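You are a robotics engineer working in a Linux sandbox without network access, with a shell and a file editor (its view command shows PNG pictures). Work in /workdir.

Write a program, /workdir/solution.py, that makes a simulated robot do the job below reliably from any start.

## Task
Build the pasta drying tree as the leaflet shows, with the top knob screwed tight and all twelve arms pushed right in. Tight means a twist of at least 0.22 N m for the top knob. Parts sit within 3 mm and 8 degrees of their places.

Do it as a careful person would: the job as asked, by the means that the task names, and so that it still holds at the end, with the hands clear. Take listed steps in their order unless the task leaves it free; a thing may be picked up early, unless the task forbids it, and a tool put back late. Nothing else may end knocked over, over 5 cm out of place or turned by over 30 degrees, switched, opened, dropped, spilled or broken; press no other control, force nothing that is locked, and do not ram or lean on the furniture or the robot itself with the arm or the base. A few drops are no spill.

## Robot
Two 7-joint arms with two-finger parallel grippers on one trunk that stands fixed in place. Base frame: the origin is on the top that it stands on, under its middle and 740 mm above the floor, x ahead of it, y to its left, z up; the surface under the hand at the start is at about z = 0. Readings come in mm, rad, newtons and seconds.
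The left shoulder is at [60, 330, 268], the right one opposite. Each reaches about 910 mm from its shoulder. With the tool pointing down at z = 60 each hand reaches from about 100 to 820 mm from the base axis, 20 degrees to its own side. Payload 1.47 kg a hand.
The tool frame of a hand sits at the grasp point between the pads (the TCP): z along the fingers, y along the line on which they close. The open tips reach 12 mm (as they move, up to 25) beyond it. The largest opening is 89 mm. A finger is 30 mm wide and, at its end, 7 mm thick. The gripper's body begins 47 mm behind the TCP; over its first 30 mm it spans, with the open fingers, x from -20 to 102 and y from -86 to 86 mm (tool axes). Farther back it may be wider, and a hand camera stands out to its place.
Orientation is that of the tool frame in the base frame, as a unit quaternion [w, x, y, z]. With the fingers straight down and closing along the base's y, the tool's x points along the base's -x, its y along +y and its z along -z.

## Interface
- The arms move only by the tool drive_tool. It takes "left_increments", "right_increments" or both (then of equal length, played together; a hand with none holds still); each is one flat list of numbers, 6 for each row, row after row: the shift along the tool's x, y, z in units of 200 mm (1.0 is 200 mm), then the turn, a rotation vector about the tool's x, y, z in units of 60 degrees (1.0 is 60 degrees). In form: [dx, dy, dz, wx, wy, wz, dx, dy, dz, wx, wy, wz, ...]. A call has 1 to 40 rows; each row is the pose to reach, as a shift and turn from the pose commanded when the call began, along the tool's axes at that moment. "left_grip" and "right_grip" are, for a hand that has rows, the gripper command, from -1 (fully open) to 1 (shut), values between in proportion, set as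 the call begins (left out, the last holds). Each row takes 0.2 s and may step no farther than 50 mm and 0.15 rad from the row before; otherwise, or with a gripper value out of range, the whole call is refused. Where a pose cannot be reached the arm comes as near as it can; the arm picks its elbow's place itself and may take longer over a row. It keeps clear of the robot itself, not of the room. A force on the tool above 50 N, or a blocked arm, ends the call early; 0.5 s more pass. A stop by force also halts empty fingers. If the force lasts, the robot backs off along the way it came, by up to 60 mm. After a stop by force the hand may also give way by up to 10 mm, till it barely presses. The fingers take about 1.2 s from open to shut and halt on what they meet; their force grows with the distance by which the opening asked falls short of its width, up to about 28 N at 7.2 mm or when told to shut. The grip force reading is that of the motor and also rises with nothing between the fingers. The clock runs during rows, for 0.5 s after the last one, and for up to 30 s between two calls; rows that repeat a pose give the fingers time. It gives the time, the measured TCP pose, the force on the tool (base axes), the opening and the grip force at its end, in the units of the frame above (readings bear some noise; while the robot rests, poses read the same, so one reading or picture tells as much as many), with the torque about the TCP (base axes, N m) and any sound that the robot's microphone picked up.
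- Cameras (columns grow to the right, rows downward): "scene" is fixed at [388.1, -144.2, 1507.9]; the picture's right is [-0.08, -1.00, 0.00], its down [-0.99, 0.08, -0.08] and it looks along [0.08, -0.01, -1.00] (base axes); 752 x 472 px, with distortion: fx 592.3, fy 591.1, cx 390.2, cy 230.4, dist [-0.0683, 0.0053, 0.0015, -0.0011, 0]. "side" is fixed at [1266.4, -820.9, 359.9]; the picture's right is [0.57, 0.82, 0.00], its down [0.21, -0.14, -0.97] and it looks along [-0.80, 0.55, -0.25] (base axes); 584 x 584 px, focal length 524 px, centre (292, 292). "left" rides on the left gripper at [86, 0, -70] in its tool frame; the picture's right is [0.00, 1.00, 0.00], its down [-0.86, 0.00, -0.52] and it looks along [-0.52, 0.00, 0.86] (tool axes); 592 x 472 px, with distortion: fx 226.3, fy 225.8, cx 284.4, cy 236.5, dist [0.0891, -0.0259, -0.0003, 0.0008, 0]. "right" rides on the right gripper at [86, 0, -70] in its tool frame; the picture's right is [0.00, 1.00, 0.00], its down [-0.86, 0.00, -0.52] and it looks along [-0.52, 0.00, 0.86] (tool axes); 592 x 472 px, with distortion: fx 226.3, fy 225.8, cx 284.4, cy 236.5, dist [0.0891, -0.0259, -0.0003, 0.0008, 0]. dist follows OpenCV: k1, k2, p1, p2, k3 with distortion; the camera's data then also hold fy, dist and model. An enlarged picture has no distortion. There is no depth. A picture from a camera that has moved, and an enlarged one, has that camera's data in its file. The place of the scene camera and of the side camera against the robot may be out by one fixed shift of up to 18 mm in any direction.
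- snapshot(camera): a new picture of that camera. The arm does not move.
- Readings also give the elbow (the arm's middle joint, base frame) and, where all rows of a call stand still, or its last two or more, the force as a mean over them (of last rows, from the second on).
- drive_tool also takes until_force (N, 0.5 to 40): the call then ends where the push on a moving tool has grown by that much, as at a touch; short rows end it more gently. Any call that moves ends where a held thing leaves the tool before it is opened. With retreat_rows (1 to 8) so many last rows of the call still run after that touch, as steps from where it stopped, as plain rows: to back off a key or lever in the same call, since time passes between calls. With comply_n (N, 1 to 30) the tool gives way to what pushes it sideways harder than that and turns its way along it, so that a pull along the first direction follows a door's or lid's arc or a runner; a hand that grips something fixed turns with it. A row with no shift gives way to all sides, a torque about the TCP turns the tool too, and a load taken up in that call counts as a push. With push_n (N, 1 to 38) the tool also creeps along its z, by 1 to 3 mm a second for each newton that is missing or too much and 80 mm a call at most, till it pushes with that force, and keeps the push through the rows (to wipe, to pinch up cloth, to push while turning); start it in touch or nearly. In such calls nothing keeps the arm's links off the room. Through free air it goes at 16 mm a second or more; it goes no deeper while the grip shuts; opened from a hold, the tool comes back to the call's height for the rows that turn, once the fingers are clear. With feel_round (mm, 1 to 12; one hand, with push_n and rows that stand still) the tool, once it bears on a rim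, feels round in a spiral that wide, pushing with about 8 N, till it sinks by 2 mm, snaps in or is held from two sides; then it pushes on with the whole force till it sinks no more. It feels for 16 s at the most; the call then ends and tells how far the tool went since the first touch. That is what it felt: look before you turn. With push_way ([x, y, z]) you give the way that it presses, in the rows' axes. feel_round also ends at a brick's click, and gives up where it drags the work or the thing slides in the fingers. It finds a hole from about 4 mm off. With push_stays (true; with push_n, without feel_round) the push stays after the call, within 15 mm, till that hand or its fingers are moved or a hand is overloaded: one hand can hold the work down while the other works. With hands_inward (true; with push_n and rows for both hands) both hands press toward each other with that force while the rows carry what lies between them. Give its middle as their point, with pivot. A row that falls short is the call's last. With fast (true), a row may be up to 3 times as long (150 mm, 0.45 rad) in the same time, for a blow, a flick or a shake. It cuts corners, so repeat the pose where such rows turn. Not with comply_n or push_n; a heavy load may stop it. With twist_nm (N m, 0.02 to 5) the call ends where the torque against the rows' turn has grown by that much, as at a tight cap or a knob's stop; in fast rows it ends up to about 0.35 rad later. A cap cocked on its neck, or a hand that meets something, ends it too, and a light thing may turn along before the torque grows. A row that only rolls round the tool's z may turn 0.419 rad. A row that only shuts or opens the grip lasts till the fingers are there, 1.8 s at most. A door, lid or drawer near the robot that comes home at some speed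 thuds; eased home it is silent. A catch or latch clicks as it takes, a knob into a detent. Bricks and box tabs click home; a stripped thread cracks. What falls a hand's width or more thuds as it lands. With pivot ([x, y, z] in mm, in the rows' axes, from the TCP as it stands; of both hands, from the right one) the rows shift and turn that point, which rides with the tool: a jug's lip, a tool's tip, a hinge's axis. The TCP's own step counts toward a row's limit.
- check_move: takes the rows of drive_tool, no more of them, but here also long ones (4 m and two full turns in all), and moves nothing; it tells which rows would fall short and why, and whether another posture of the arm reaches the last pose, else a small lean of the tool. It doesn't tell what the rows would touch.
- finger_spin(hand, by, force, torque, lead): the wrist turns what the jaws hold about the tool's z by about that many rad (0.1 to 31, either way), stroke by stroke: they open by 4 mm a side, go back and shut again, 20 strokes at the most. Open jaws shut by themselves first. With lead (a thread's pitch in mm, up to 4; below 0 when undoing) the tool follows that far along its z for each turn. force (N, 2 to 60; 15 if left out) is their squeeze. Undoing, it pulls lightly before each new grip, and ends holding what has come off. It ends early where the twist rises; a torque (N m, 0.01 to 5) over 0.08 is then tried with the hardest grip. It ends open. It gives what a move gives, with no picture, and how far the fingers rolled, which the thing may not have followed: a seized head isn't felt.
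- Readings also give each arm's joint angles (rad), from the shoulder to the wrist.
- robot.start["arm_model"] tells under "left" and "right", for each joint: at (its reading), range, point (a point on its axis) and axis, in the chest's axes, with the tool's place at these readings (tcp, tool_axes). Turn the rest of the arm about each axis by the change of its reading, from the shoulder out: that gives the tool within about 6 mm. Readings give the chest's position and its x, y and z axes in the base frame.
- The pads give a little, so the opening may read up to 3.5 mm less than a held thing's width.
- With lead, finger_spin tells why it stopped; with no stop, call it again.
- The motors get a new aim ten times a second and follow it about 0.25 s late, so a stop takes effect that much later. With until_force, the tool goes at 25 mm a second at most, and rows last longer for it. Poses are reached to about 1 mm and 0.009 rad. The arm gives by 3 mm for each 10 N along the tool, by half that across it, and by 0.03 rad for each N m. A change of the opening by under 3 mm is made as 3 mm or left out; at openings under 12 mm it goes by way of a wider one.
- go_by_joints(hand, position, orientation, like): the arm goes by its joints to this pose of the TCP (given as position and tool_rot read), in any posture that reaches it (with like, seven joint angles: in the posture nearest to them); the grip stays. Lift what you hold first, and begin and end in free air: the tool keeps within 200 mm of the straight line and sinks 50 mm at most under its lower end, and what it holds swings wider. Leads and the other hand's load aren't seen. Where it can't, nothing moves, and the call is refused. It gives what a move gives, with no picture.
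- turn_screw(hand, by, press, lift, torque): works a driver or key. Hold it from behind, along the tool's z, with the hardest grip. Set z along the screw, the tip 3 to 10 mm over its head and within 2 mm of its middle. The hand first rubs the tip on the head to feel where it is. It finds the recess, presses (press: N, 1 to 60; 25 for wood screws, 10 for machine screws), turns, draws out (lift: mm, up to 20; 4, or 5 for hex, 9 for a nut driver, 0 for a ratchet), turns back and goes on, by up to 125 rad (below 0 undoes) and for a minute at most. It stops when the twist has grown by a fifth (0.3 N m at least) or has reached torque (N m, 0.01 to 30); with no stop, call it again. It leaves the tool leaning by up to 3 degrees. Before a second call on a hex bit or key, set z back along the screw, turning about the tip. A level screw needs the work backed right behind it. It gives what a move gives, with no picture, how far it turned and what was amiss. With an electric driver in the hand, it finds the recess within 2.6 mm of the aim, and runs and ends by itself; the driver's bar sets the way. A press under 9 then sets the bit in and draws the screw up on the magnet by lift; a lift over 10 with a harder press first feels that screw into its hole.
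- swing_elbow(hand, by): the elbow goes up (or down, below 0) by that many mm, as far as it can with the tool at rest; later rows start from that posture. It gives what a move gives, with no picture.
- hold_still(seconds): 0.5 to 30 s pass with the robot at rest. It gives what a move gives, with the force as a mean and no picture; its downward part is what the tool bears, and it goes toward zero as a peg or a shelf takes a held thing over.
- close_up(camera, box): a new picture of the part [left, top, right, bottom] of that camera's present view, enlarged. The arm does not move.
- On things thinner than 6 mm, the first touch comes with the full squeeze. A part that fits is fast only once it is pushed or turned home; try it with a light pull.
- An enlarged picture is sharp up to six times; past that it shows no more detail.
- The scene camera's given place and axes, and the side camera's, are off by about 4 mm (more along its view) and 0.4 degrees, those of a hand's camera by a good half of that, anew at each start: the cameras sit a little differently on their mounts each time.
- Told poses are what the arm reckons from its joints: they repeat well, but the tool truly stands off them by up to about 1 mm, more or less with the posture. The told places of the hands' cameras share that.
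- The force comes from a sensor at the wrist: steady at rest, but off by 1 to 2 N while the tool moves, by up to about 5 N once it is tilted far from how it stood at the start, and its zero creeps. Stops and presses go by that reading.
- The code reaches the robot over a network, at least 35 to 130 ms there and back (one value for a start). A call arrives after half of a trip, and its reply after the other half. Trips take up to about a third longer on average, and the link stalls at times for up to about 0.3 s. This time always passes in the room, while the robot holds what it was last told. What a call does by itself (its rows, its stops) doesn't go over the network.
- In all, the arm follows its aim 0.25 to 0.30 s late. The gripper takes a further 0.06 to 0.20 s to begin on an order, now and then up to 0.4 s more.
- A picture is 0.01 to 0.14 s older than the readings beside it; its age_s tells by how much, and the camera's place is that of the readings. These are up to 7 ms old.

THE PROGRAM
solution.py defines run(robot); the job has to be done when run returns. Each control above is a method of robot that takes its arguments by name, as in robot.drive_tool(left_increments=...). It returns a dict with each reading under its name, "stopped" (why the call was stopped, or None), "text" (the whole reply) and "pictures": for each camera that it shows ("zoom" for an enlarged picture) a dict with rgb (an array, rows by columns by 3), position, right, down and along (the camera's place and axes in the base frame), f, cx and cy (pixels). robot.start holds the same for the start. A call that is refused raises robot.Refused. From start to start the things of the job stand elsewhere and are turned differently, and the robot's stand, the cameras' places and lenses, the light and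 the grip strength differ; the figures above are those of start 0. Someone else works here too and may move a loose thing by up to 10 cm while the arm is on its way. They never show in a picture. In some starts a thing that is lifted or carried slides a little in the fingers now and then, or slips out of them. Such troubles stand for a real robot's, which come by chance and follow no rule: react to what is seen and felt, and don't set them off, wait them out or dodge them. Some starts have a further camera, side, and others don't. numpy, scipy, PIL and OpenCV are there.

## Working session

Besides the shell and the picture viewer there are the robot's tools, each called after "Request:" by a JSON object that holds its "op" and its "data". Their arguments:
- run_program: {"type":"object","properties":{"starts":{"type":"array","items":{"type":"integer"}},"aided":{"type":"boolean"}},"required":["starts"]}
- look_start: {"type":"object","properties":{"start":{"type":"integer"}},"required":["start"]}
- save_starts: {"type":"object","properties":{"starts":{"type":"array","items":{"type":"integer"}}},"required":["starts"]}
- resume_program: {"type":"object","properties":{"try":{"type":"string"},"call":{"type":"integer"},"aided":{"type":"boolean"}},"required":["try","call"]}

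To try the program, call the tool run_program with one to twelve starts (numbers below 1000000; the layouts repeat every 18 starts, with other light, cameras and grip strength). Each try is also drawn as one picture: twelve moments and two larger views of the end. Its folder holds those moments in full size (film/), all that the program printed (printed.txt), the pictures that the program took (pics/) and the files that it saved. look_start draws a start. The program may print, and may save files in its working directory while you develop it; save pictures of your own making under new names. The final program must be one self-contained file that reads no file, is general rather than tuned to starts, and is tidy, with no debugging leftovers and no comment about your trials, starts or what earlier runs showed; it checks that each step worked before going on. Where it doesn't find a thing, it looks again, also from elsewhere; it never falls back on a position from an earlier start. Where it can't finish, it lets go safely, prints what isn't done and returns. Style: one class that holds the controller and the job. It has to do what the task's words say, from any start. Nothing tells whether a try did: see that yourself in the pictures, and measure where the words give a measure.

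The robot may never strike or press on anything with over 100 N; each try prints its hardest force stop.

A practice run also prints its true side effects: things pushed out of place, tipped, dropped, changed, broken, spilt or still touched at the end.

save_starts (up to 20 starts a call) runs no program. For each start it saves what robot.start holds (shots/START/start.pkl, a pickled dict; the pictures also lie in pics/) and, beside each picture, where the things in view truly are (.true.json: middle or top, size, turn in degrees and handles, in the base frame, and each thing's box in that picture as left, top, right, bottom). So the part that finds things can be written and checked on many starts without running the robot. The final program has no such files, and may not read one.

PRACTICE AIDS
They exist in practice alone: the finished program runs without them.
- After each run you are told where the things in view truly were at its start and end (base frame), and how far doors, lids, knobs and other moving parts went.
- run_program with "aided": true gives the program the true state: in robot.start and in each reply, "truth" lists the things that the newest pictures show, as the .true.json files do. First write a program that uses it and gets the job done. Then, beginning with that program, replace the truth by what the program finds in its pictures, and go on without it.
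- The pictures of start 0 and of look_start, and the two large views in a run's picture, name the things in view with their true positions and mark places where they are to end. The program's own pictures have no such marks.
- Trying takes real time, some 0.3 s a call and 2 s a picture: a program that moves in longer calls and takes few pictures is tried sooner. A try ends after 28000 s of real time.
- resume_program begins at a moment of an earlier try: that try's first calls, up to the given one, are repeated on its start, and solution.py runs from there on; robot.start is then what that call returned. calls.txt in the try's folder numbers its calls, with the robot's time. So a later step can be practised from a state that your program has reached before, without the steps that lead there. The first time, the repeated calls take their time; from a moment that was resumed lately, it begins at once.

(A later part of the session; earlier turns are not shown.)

```bash
cd /workdir; ls; wc -l src/*.py; cat tmp/mock64.txt | tail -80
```

```text
build.py
dev
pics
runs
shots
solution.py
src
src_027
start0
tmp
    38 src/a_head.py
   168 src/b_geom.py
    59 src/b_parts.py
   151 src/c_find.py
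    73 src/c_room.py
   146 src/c_vision.py
   343 src/d_robot.py
   233 src/e_see.py
   438 src/f_job.py
   293 src/g_arms.py
    67 src/h_main.py
    31 src/t_survey.py
    85 src/z_dev.py
  2125 total
301 take left arm [0.01 0.   0.01] 12
303 choose_arm right 2.7 ('right', array([ 706., -316.,   22.]), False)
304 no route right [-0.09  0.56  0.3   1.76 -0.93  0.78  1.68] True
304 no route right [-0.09  0.56  0.3   1.76 -0.93  0.78  1.68] True
304 no route right [ 0.5   0.57 -0.4   1.81 -0.44  0.58  1.41] True
304 no route right [ 0.5   0.57 -0.4   1.81 -0.44  0.58  1.41] True
304 no route right [-2.46 -0.62  2.53  1.82 -0.23  0.55  1.27] True
304 no route right [-2.46 -0.62  2.53  1.82 -0.23  0.55  1.27] True
Could not push in 8 arms: the right hand found no way
304 == push in 8 arms
304 pair 5 -74 1.1
304 choose_arm right 3.5 ('right', array([ 706., -316.,   22.]), False)
304 no route right [-0.65  0.9   1.09  1.7  -1.45  1.19  1.82] True
304 no route right [-0.65  0.9   1.09  1.7  -1.45  1.19  1.82] True
304 no route right [-2.1  -0.96  2.05  1.77  0.59  0.63  0.72] True
306 no route right [-2.1  -0.96  2.05  1.77  0.59  0.63  0.72] True
306 no route right [ 0.88  0.76 -0.86  1.8   0.16  0.54  1.  ] True
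306 no route right [ 0.88  0.76 -0.86  1.8   0.16  0.54  1.  ] True
Could not push in 8 arms: the right hand found no way
306 == push in 8 arms
306 ease [30.  30.   9.2  2.7  1.9  1.4  0.8  1.5  1.8  2.   7.7]
306 pair 5 -74 0.9
306 choose_arm right 4.4 ('right', array([ 648.14, -361.78,   22.  ]), False)
306 no route right [ 0.26  0.76 -0.06  1.39  2.56 -0.83 -1.68] True
306 no route right [ 0.26  0.76 -0.06  1.39  2.56 -0.83 -1.68] True
306 no route right [-2.39 -1.01  2.05  1.39 -2.55 -0.83 -2.5 ] True
306 no route right [-2.39 -1.01  2.05  1.39 -2.55 -0.83 -2.5 ] True
306 no route right [ 0.76  1.01 -1.09  1.39 -2.55 -0.83 -2.5 ] True
306 no route right [ 0.76  1.01 -1.09  1.39 -2.55 -0.83 -2.5 ] True
Could not push in 8 arms: the right hand found no way
306 == push in 8 arms
306 ease [30.  30.   9.2  2.7  1.9  1.4  0.8  1.5  1.8  2.   7.7]
306 pair 5 -74 0.9
306 choose_arm right 3.9 ('right', array([ 648.14, -361.78,   22.  ]), False)
306 no route right [-0.22  0.98  0.03  0.93  0.29  1.65 -2.5 ] True
306 no route right [-0.22  0.98  0.03  0.93  0.29  1.65 -2.5 ] True
306 no route right [-0.57  1.12  0.81  0.93 -0.32  1.66 -2.23] True
306 no route right [-0.57  1.12  0.81  0.93 -0.32  1.66 -2.23] True
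306 no route right [ 2.57 -1.12 -2.33  0.93 -0.32  1.66 -2.23] True
306 no route right [ 2.57 -1.12 -2.33  0.93 -0.32  1.66 -2.23] True
Could not push in 8 arms: the right hand found no way
306 == push in 8 arms
306 ease [30.  30.   9.2  2.7  1.9  1.4  0.8  1.5  1.8  2.   7.8]
306 pair 5 -74 0.9
306 choose_arm right 6.2 ('right', array([ 706., -316.,   22.]), False)
306 no route right [ 2.59 -0.77 -2.22  1.73 -1.31  1.07  1.82] True
306 no route right [ 2.59 -0.77 -2.22  1.73 -1.31  1.07  1.82] True
306 no route right [ 1.12  1.04 -1.18  1.78  0.73  0.68  0.65] True
306 no route right [ 1.12  1.04 -1.18  1.78  0.73  0.68  0.65] True
306 no route right [-0.09  0.56  0.3   1.76 -0.93  0.78  1.68] True
306 no route right [-0.09  0.56  0.3   1.76 -0.93  0.78  1.68] True
Could not push in 8 arms: the right hand found no way
306 == push in 8 arms
306 ease [30.  30.   9.2  2.7  1.9  1.4  0.8  1.5  1.8  2.   7.8]
306 pair 5 -74 0.9
306 choose_arm right 6.1 ('right', array([ 648.14, -361.78,   22.  ]), False)
306 no route right [-0.14  0.84  0.58  1.42  2.03 -1.03 -1.41] True
306 no route right [-0.14  0.84  0.58  1.42  2.03 -1.03 -1.41] True
306 no route right [ 0.82  1.35 -1.56  1.43 -1.94 -1.08 -2.85] True
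306 no route right [ 0.82  1.35 -1.56  1.43 -1.94 -1.08 -2.85] True
306 no route right [-2.76 -0.8   2.83  1.33  2.82 -0.79 -1.89] True
306 no route right [-2.76 -0.8   2.83  1.33  2.82 -0.79 -1.89] True
Could not push in 8 arms: the right hand found no way
306 == push in 8 arms
306 ease [30.  30.   9.2  2.7  1.9  1.4  0.8  1.5  1.8  2.   7.8]
306 pair 5 -74 0.9
306 choose_arm right 7.2 ('right', array([ 648.14, -361.78,   22.  ]), False)
306 no route right [-0.63  1.36  1.34  0.78 -0.82  1.84 -2.09] True
306 no route right [-0.63  1.36  1.34  0.78 -0.82  1.84 -2.09] True
306 no route right [ 2.82 -1.05 -2.9   0.82  0.13  1.68 -2.44] True
306 no route right [ 2.82 -1.05 -2.9   0.82  0.13  1.68 -2.44] True
306 no route right [-0.22  1.04  0.02  0.82  0.3   1.7  -2.5 ] True
306 no route right [-0.22  1.04  0.02  0.82  0.3   1.7  -2.5 ] True
Could not push in 8 arms: the right hand found no way
306 put_away left left arm [232. 151.  22.]
308   hold left arm 1.0 1.0 [ 0. -0.  0.  0. -0. -0.] tip [0. 0. 0.] 
312 no route right [ 1.2  -0.2  -0.85  1.41 -0.16  1.87  0.32] True
312 no route right [ 1.15 -0.19 -0.81  1.41 -0.14  1.86 -1.79] True
312 no route right [ 0.85  0.35 -2.09  1.4   0.32  1.91 -1.16] True
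Not done: push in 8 arms
```

```bash
cd /workdir; cat src/a_head.py src/d_robot.py
```

```text
"""Builds the pasta drying tree with two arms, guided by the hand cameras.

Lengths are in mm, forces in N; a pose is a 4 x 4 matrix in the base frame.
A part's frame has its origin at the end that leads when it is fitted, and z along its axis.
"""
from functools import partial
from itertools import product

import cv2
import numpy as np
from scipy import ndimage
from scipy.spatial.transform import Rotation

HANDS = ('left', 'right')
OTHER = {'left': 'right', 'right': 'left'}
DEG = np.pi / 180
UP = np.array([0., 0., 1.])
FLOOR = -740.

# The arms: the left one mirrors the right one. The joints turn about z and y in turn.
MIRROR = {'left': np.array([-1., 1, -1, 1, -1, 1, -1]), 'right': np.ones(7)}
SHOULDER = {'left': np.array([60., 330, 268]), 'right': np.array([60., -330, 268])}
LINKS = np.array([[0, 0, 0], [0, 0, 0], [0, 0, 0], [52.5, 0, 293], [-77.5, 0, 342.5], [0, 0, 0], [-76, 0, 97],
                  [0, 0, 149.9]])
LOWEST = np.array([-3.054, -2.024, -3.054, -0.052, -3.054, -1.658, -3.054])
HIGHEST = np.array([3.054, 2.059, 3.054, 3.159, 3.054, 3.106, 3.054])
# Balls that cover an arm: link, x, y, z, radius. Link 7 is the tool.
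ARM_BALLS = np.array([
    (0, 0, 0, -220, 62), (0, 0, 0, -150, 56), (0, 0, 0, -75, 56), (0, 0, 0, 0, 62), (1, 0, 80, 0, 64),
    (1, 0, 75, 70, 60), (1, 0, 35, 130, 60), (2, 0, 0, 190, 55), (2, 25, 0, 245, 58), (3, 0, 0, 0, 60),
    (3, 0, -80, 0, 60), (3, -40, -75, 60, 56), (3, -72, -35, 115, 56), (3, -77, 0, 170, 48), (4, 0, -25, -120, 46),
    (4, 0, -65, -65, 42), (4, 0, -65, 0, 48), (5, 0, 0, 0, 54), (5, -40, 0, 0, 52), (5, -76, 0, 0, 52),
    (5, -76, 0, 50, 48), (7, 0, 0, -150, 46), (7, 0, 0, -112, 46), (7, 0, 20, -75, 32), (7, 0, -20, -75, 32),
    (7, -36, 0, -92, 28), (7, 88, 0, -74, 22), (7, 55, 0, -95, 16)], float)
# Capsules are rows of two ends and a radius.
MAST = np.array([(0, 0, 0, 0, 0, 36, 51), (0, 0, 40, 0, 0, 70, 43), (66, 16, 87, -66, 16, 87, 15), (66, -16, 87, -66, -16, 87, 15),
                 (-82, 0, 90, -82, 0, 94, 38), (-8, 0, 100, -125, 0, 600, 23), (-125, 0, 600, -100, 0, 790, 40)], float)
MAP_CORNER, MAP_CELL, MAP_SHAPE = np.array([-600., -1100, 0]), 10., (175, 205, 75)


class TreeBuilder:
    """Drives the robot and builds the tree. A step that fails raises RuntimeError and can be tried again."""

    def __init__(self, robot):
        self.robot = robot
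        self.now = robot.start
        self.random = np.random.default_rng(0)
        self.lens, self.mount = {}, {}  # for each hand: a whole picture of its camera, and that camera's place
        self.held = dict.fromkeys(HANDS)  # name and pose in the tool frame
        self.source = {}  # where each hand took its part
        self.passing = {}  # for each hand: does it hold its part only to lay it elsewhere
        self.zero = {}  # each hand's force reading in free air
        self.cloud = np.zeros((0, 3))  # points of the room
        self.known = np.zeros(MAP_SHAPE[:2], bool)  # cells that the robot has been over
        self.room = None  # the distance to the nearest furniture, for each cell and height
        self.table = np.zeros(MAP_SHAPE[:2], bool)
        self.bare = np.zeros(MAP_SHAPE[:2], int)  # above 0 where most pictures showed nothing but table
        self.unseen = np.ones(MAP_SHAPE[:2])
        self.loose = []  # name, pose and certainty of the parts on the table
        self.phantoms = []  # name and place of sightings that a closer look did not bear out
        self.slots = []  # empty places in the racks
        self.ready, self.setbacks = False, 0
        self.dead_ends = []  # postures to which no way was found during the present step
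        self.site = self.ease = None  # where the tree is to stand, and the costs of the facings there
        self.tree = None  # the foot's frame, once it stands where the tree is built
        self.fitted, self.tight = [], False
        self.arms = {}  # for each filled hole: is its arm right in

    # ----- readings and plain moves

    def call(self, name, **arguments):
        reply = getattr(self.robot, name)(**arguments)
        if 'left_position' in reply:
            self.now = reply
        return reply

    def tool(self, hand):
        w, x, y, z = self.now[hand + '_tool_rot']
        return pose(self.now[hand + '_position'], Rotation.from_quat([x, y, z, w]).as_matrix())

    def joints(self, hand):
        return np.array(self.now[hand + '_joint angles'])

    def wrist(self, hand):
        """The last joint's angle about the tool's z."""
        return (self.joints(hand) * MIRROR[hand])[6]

    def force(self, hand):
        return np.array(self.now[hand + '_force'])

    def opening(self, hand):
        return self.now[hand + '_opening']

    def drive(self, rows, width=None, **options):
        """Plays equally long lists of tool poses, one for each hand given; tells whether they ran to their end."""
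        for first in range(0, len(next(iter(rows.values()))), 40):
            arguments = dict(options)
            for hand, poses in rows.items():
                steps = [offset(inv(self.tool(hand)) @ T) / np.repeat([200, 60 * DEG], 3) for T in poses[first:first + 40]]
                arguments[hand + '_increments'] = np.ravel(steps).tolist()
                if width is not None:
                    arguments[hand + '_grip'] = float(np.clip(1 - width / 44.6, -1, 1))
            reply = self.call('drive_tool', **arguments)
            if reply['stopped'] or 'out of reach' in reply['text']:
                return False
        return True

    def move(self, goals, step=25., rest=1, **options):
        """Moves the tools straight to their goals, then rests for some rows."""
        ways = {hand: offset(inv(self.tool(hand)) @ T) for hand, T in goals.items()}
        n = 1 + int(max(max(np.linalg.norm(v[:3]) / step, np.linalg.norm(v[3:]) / .1) for v in ways.values()))
        return self.drive({hand: [self.tool(hand) @ nudge(v * min(i / n, 1)) for i in range(1, n + 1 + rest)]
                           for hand, v in ways.items()}, **options)

    def go(self, goals, step=25., **options):
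        """A move that has to arrive."""
        self.move(goals, step, **options)
        for hand, T in goals.items():
            if np.abs(offset(inv(T) @ self.tool(hand)) * np.repeat([1, 100], 3)).max() > 5:
                raise RuntimeError(f'the {hand} hand did not get to its place')

    def rise(self, hands, height, step=25., **options):
        return self.move({hand: shift(z=height) @ self.tool(hand) for hand in hands}, step, 0, **options)

    def grip(self, hands, width, rest=0):
        self.drive({hand: [self.tool(hand)] * (1 + rest) for hand in hands}, width)

    def lower(self, hand, goal, force, careful=(0, 12)):
        """Goes to goal till the tool meets something, slowest within the given distances from it; tells if it got there."""
        start, rows = self.tool(hand), []
        way = offset(inv(goal) @ start)
        whole = left = np.linalg.norm(way[:3])
        while left > 0:
            left = max(0, left - (2 if careful[0] <= left - 2 <= careful[1] else 5))
            rows.append(goal @ nudge(way * left / whole))
        return self.drive({hand: rows + [goal]}, until_force=force)

    def tare(self, hands):
        self.grip(hands, None, 2)
        self.zero.update({hand: self.force(hand) for hand in hands})

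    def press(self, frames, holds, force, floor=-np.inf):
        """Feeds parts into holes in short steps, giving way sideways, till they push with a force; below 0 it pulls.

        Each hand's frame has z out of its hole, and its hold is the part's pose in the tool frame. Two hands are
        kept in balance. It also ends where the sum of the parts' z sinks to floor. Returns these z and the pushes."""
        hands = list(frames)
        for step in range(40):
            errors = np.array([offset(inv(frames[hand]) @ self.tool(hand) @ holds[hand]) for hand in hands])
            felt = np.array([(self.force(hand) - self.zero[hand]) @ frames[hand][:3, :3] for hand in hands])
            heights, pushes = errors[:, 2], felt[:, 2]
            self.log('   ', force, errors[:, :3].ravel().round(1), np.degrees(errors[:, 3:]).ravel().round(1), felt.ravel().round(1))  #D
            if step == 0:
                first = heights
            if force > 0:
                drifts = pushes.min() > 25 and np.ptp(heights - first) > 8
                there = pushes.min() > force - 1 or heights.sum() < floor or np.abs(felt[:, :2]).max() > 12 or drifts
            else:
                there = pushes.max() < force + 1 or (heights - first).max() > 13
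            if there or (step and self.now['stopped']):
                break
            advance = np.clip(.55 * (np.clip(force, pushes.max() - 7, pushes.min() + 4) - pushes), -4, 2.2)
            if force > 0 and pushes.min() < .8:
                advance = np.where(pushes > 1.4, .55 * (1.4 - pushes), advance)
            if force > 0 and pushes.max() < 2:
                advance[heights < heights.max() - 4] = 0
                advance /= 5 if np.abs(errors[:, :2]).max() > 1.2 and step % 3 < 2 else 1
            slack = np.sign(felt[:, :2]) * np.maximum(np.abs(felt[:, :2]) - .6, 0) * (pushes < 8)[:, None]
            rows = {}
            for hand, error, aside, ahead in zip(hands, errors, .25 * slack, advance):
                goal = nudge(np.r_[.4 * error[:2] + aside, error[2] - ahead, .4 * error[3:]])
                rows[hand] = [frames[hand] @ goal @ inv(holds[hand])] * 2
                frames[hand] = frames[hand] @ shift(*aside)
            self.drive(rows)
        return heights, pushes

    # ----- keeping clear

    def balls(self, hand, Q, width=None, load=None):
        """Centres and radii of balls that cover the arm, its fingers and what they carry."""
        half = (self.opening(hand) if width is None else width) / 2
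        fingers = [(7, 0, side * y, z, r) for side in (1, -1)
                   for y, z, r in ((half + 3, 6, 16), (half + 16, -22, 20), (half / 2 + 36, -48, 20))]
        table = np.vstack([ARM_BALLS * [1, 1, MIRROR[hand][0], 1, 1], fingers])
        load = load or self.held[hand]
        if load:
            name, hold = load
            shell = cover(name)
            table = np.vstack([table, np.c_[np.full(len(shell), 7), put(hold, shell[:, :3]), shell[:, 3]]])
        P, R = link_frames(hand, Q)
        link = table[:, 0].astype(int)
        return P[:, link] + np.einsum('nkij,kj->nki', R[:, link], table[:, 1:4]), table[:, 4]

    def as_capsules(self, hand, q, **hand_state):
        centres, radii = self.balls(hand, q, **hand_state)
        return np.c_[centres[0], centres[0], radii]

    def clearance(self, hand, Q, things, other, floor=45., working=False, **hand_state):
        """The least gap of each posture to the room, the things, the other arm and the arm's own root.

        At work the fingers and their load may come close to the table and the things."""
        centres, radii = self.balls(hand, Q, **hand_state)
        body = len(ARM_BALLS)
        near = slice(4, body if working else None)
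        gaps = [capsule_gaps(centres[:, 4:], other) - radii[4:] - 15,
                capsule_gaps(centres[:, 4:], MAST) - radii[4:] - (0 if working else 8),
                capsule_gaps(centres[:, near], things) - radii[near] if len(things) else np.full((len(centres), 1), 999.),
                centres[:, near, 2][:, 5:] - radii[near][5:] - floor,
                (np.linalg.norm(centres[:, 17:, None] - centres[:, None, :9], axis=3) - radii[17:, None]
                 - radii[:9]).min(2) - 10]
        if self.room is not None:
            cells = ((centres[:, 5:] - MAP_CORNER) / MAP_CELL).reshape(-1, 3).T
            gaps.append(ndimage.map_coordinates(self.room, cells, order=1, mode='nearest').reshape(len(centres), -1)
                        - radii[5:])
        return np.min([gap.min(1) for gap in gaps], 0)

    def postures(self, hand, poses, things=None, other=None, floors=None, samples=90, **hand_state):
        """Rates the ways to pass through some tool poses: the first in free air, the others at work.

        Returns the costs and, for each way, its posture at every pose; the cheapest way comes first."""
        things = self.standing() if things is None else things
        other = self.as_capsules(OTHER[hand], self.joints(OTHER[hand]))[:4] if other is None else other
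        Q = solve_joints(hand, poses[0], samples)
        Q = Q[(link_frames(hand, Q)[0][:, 3, 2] > 300) & (joint_room(Q).min(1) > .12)]
        ways, cost = Q[:, None], np.zeros(len(Q))
        for i, T in enumerate(poses):
            if not len(ways):
                break
            Q, there = follow(hand, ways[:, -1], T)
            gap = self.clearance(hand, Q, things, other, floors[i] if floors else 30 * (i == 0), i > 0, **hand_state)
            elbow = link_frames(hand, Q)[0][:, 3, 2]
            strain = (25 * (np.maximum(0, .55 - joint_room(Q)) ** 2).sum(1) + 12 * np.maximum(0, 1.1 - Q[:, 3]) ** 2
                      + (np.maximum(0, 40 - gap) / 18) ** 2 + (560 - elbow) / 90 + np.abs(Q - ways[:, -1]).max(1) ** 2)
            ok = there & (gap > 6) & (joint_room(Q).min(1) > .12) & (Q[:, 3] > .65)
            ways, cost = np.concatenate([ways, Q[:, None]], 1)[ok], np.maximum(cost, strain)[ok]
        order = np.argsort(cost)
        return cost[order], ways[order, 1:]

    def route(self, hand, goal, floor):
        """A list of postures from the present one to goal, with straight free legs between them, or None."""
        start, things = self.joints(hand), self.standing()
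        other = self.as_capsules(OTHER[hand], self.joints(OTHER[hand]))
        ends = self.clearance(hand, [start, goal], things, other, floor)

        def free(a, b):
            Q = np.linspace(a, b, int(np.abs(b - a).max() / .025) + 2)
            # The margin shrinks toward the two ends, down to what they have themselves.
            margin = np.minimum(ends[0] - 1 + 60 * np.abs(Q - start).max(1), ends[1] - 1 + 60 * np.abs(Q - goal).max(1))
            return (self.clearance(hand, Q, things, other, floor) > np.minimum(margin, 28)).all()

        def escapes(q):
            T = tool_pose(hand, q)
            for back, rise in ((0, 130), (70, 0), (60, 100), (140, 40), (0, 260)):
                Q, there = follow(hand, q[None], shift(z=rise) @ T @ shift(z=-back))
                if there[0] and joint_room(Q).min() > .05 and free(q, Q[0]):
                    yield Q[0], 0

        if ends[1] < -10:
            return None
        if free(start, goal):
            return [start, goal]
        trees = [[(start, None), *escapes(start)], [(goal, None), *escapes(goal)]]
        links = [(i, j) for i in range(len(trees[0])) for j in range(len(trees[1]))]
        link = next((pair for pair in links if free(trees[0][pair[0]][0], trees[1][pair[1]][0])), None)
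        for attempt in range(1500):
            if link:
                break
            side = attempt % 2
            spread = .5 + min(attempt / 200, 1.5)
            target = np.clip(start + (goal - start) * self.random.random() + self.random.normal(0, spread, 7),
                             LOWEST + .1, HIGHEST - .1)
            i = int(np.argmin([np.linalg.norm(q - target) for q, _ in trees[side]]))
            q = trees[side][i][0]
            new = q + (target - q) * min(1, .7 / np.linalg.norm(target - q))
            if link_frames(hand, new)[0][0, 3, 2] < 300 or not free(q, new):
                continue
            trees[side].append((new, i))
            j = int(np.argmin([np.linalg.norm(q - new) for q, _ in trees[1 - side]]))
            if free(new, trees[1 - side][j][0]):
                link = (j, len(trees[1]) - 1) if side else (len(trees[0]) - 1, j)
        if not link:
            return None
        halves = []
        for tree, i in zip(trees, link):
            halves.append([])
            while i is not None:
                q, i = tree[i]
                halves[-1].append(q)
        path, short = halves[0][::-1] + halves[1], [start]
        while len(path) > 1:
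            path = path[next(i for i in range(len(path) - 1, 0, -1) if i == 1 or free(path[0], path[i])):]
            short.append(path[0])
        return short

    def swing(self, hand, q):
        """Takes the arm by its joints to a posture close by; tells whether it got there."""
        T, came = tool_pose(hand, q), self.joints(hand)
        x, y, z, w = Rotation.from_matrix(T[:3, :3]).as_quat().tolist()
        try:
            reply = self.call('go_by_joints', hand=hand, position=T[:3, 3].tolist(), orientation=[w, x, y, z], like=q.tolist())
        except self.robot.Refused:
            return False
        if self.held[hand]:
            self.still_holds(hand)
        if reply['stopped']:
            self.move({hand: tool_pose(hand, .3 * came + .7 * self.joints(hand))})
            raise RuntimeError(f'the {hand} arm met something')
        return np.abs(self.joints(hand) - q).max() < .35

    def travel(self, hand, goal, floor=45.):
        """Takes the arm to the posture goal through free air; tells whether it got there."""
        for stride in (1., .5, .25):
            path = self.route(hand, goal, floor)
            if path is None:
                break
            if all(self.swing(hand, q) for a, b in zip(path, path[1:])
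                   for q in np.linspace(a, b, int(np.abs(b - a).max() / stride) + 2)[1:]):
                return True
        self.log('no route', hand, goal, path is None)  #D
        self.dead_ends.append((hand, goal))
        return False

    def distinct(self, hand, cost, ways, most, inertia=.12):
        """Some clearly different ways that are cheap and near to the arm's posture, with their costs."""
        if not len(cost):
            return cost, ways
        cost, chosen = cost + inertia * ((ways[:, 0] - self.joints(hand)) ** 2).sum(1), []
        cost += 5 * sum(np.abs(ways[:, 0] - q).max(1) < .5 for other, q in self.dead_ends if other == hand)
        for i in np.argsort(cost):
            if len(chosen) < most and all(np.abs(ways[i, 0] - ways[j, 0]).max() > .2 + 1.5 / most for j in chosen):
                chosen.append(i)
        return cost[chosen], ways[chosen]

    def make_way(self, hand, zone, margin=45):
        """Takes an arm out of a zone of capsules, unless it is clear of it."""
        def gaps(Q):
            centres, radii = self.balls(hand, Q)
            return (capsule_gaps(centres[:, 4:], zone) - radii[4:] + 15 * (np.arange(4, len(radii)) < 7)).min(1)

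        if gaps(self.joints(hand))[0] > margin:
            return
        other = self.as_capsules(OTHER[hand], self.joints(OTHER[hand]))
        outward = np.sign(SHOULDER[hand][1])
        options = [self.postures(hand, [downward(SHOULDER[hand] + radius * heading(outward * way * DEG) + rise * UP, side * DEG)],
                                 other=other, samples=30)
                   for radius, rise in ((260, 260), (400, 220)) for way in (-10, 20, 50, 80) for side in (0, 120, 240)]
        cost, ways = (np.concatenate(part) for part in zip(*options))
        if len(cost):
            cost = cost + (np.maximum(0, margin + 80 - gaps(ways[:, 0])) / 40) ** 2
            any(self.travel(hand, way[0]) for way in self.distinct(hand, cost, ways, 3)[1])

    def enter(self, hand, way, view=()):
        """Takes the arm to the first posture of a way, with the other arm clear of that way and of a view."""
        zone = np.vstack([self.as_capsules(hand, q) for q in way] + list(view))
        self.make_way(OTHER[hand], zone, 30)
        if self.travel(hand, way[0]):
            return True
        passage = [self.as_capsules(hand, q) for q in np.linspace(self.joints(hand), way[0], 6)]
        self.make_way(OTHER[hand], np.vstack([zone] + passage), 120)
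        return self.travel(hand, way[0])

    def try_reach(self, hand, poses, view=(), **options):
        """Takes the tool to the first of the poses, in a posture from which it can pass through the others."""
        return any(self.enter(hand, way, view) for way in self.distinct(hand, *self.postures(hand, poses, **options), 3)[1])

    def reach(self, hand, poses, view=(), **options):
        """The same, where it has to get there."""
        if not self.try_reach(hand, poses, view, **options):
            raise RuntimeError(f'the {hand} hand found no way')

    def effort(self, hand, poses, **options):
        """The cost of the best way through some poses, from where the arm is."""
        return min(self.distinct(hand, *self.postures(hand, poses, samples=45, **options), 1)[0], default=np.inf)

    def standing(self):
        """Capsules for as much of the tree as is built."""
        if self.tree is None:
            return np.zeros((0, 7))
        return np.array([capsule(name, self.tree @ SEATS[name]) for name in self.fitted]
                        + [capsule('arm', self.tree @ hole_frame(hole) @ shift(z=HOME + 3)) for hole in self.arms]
                        ).reshape(-1, 7)
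```

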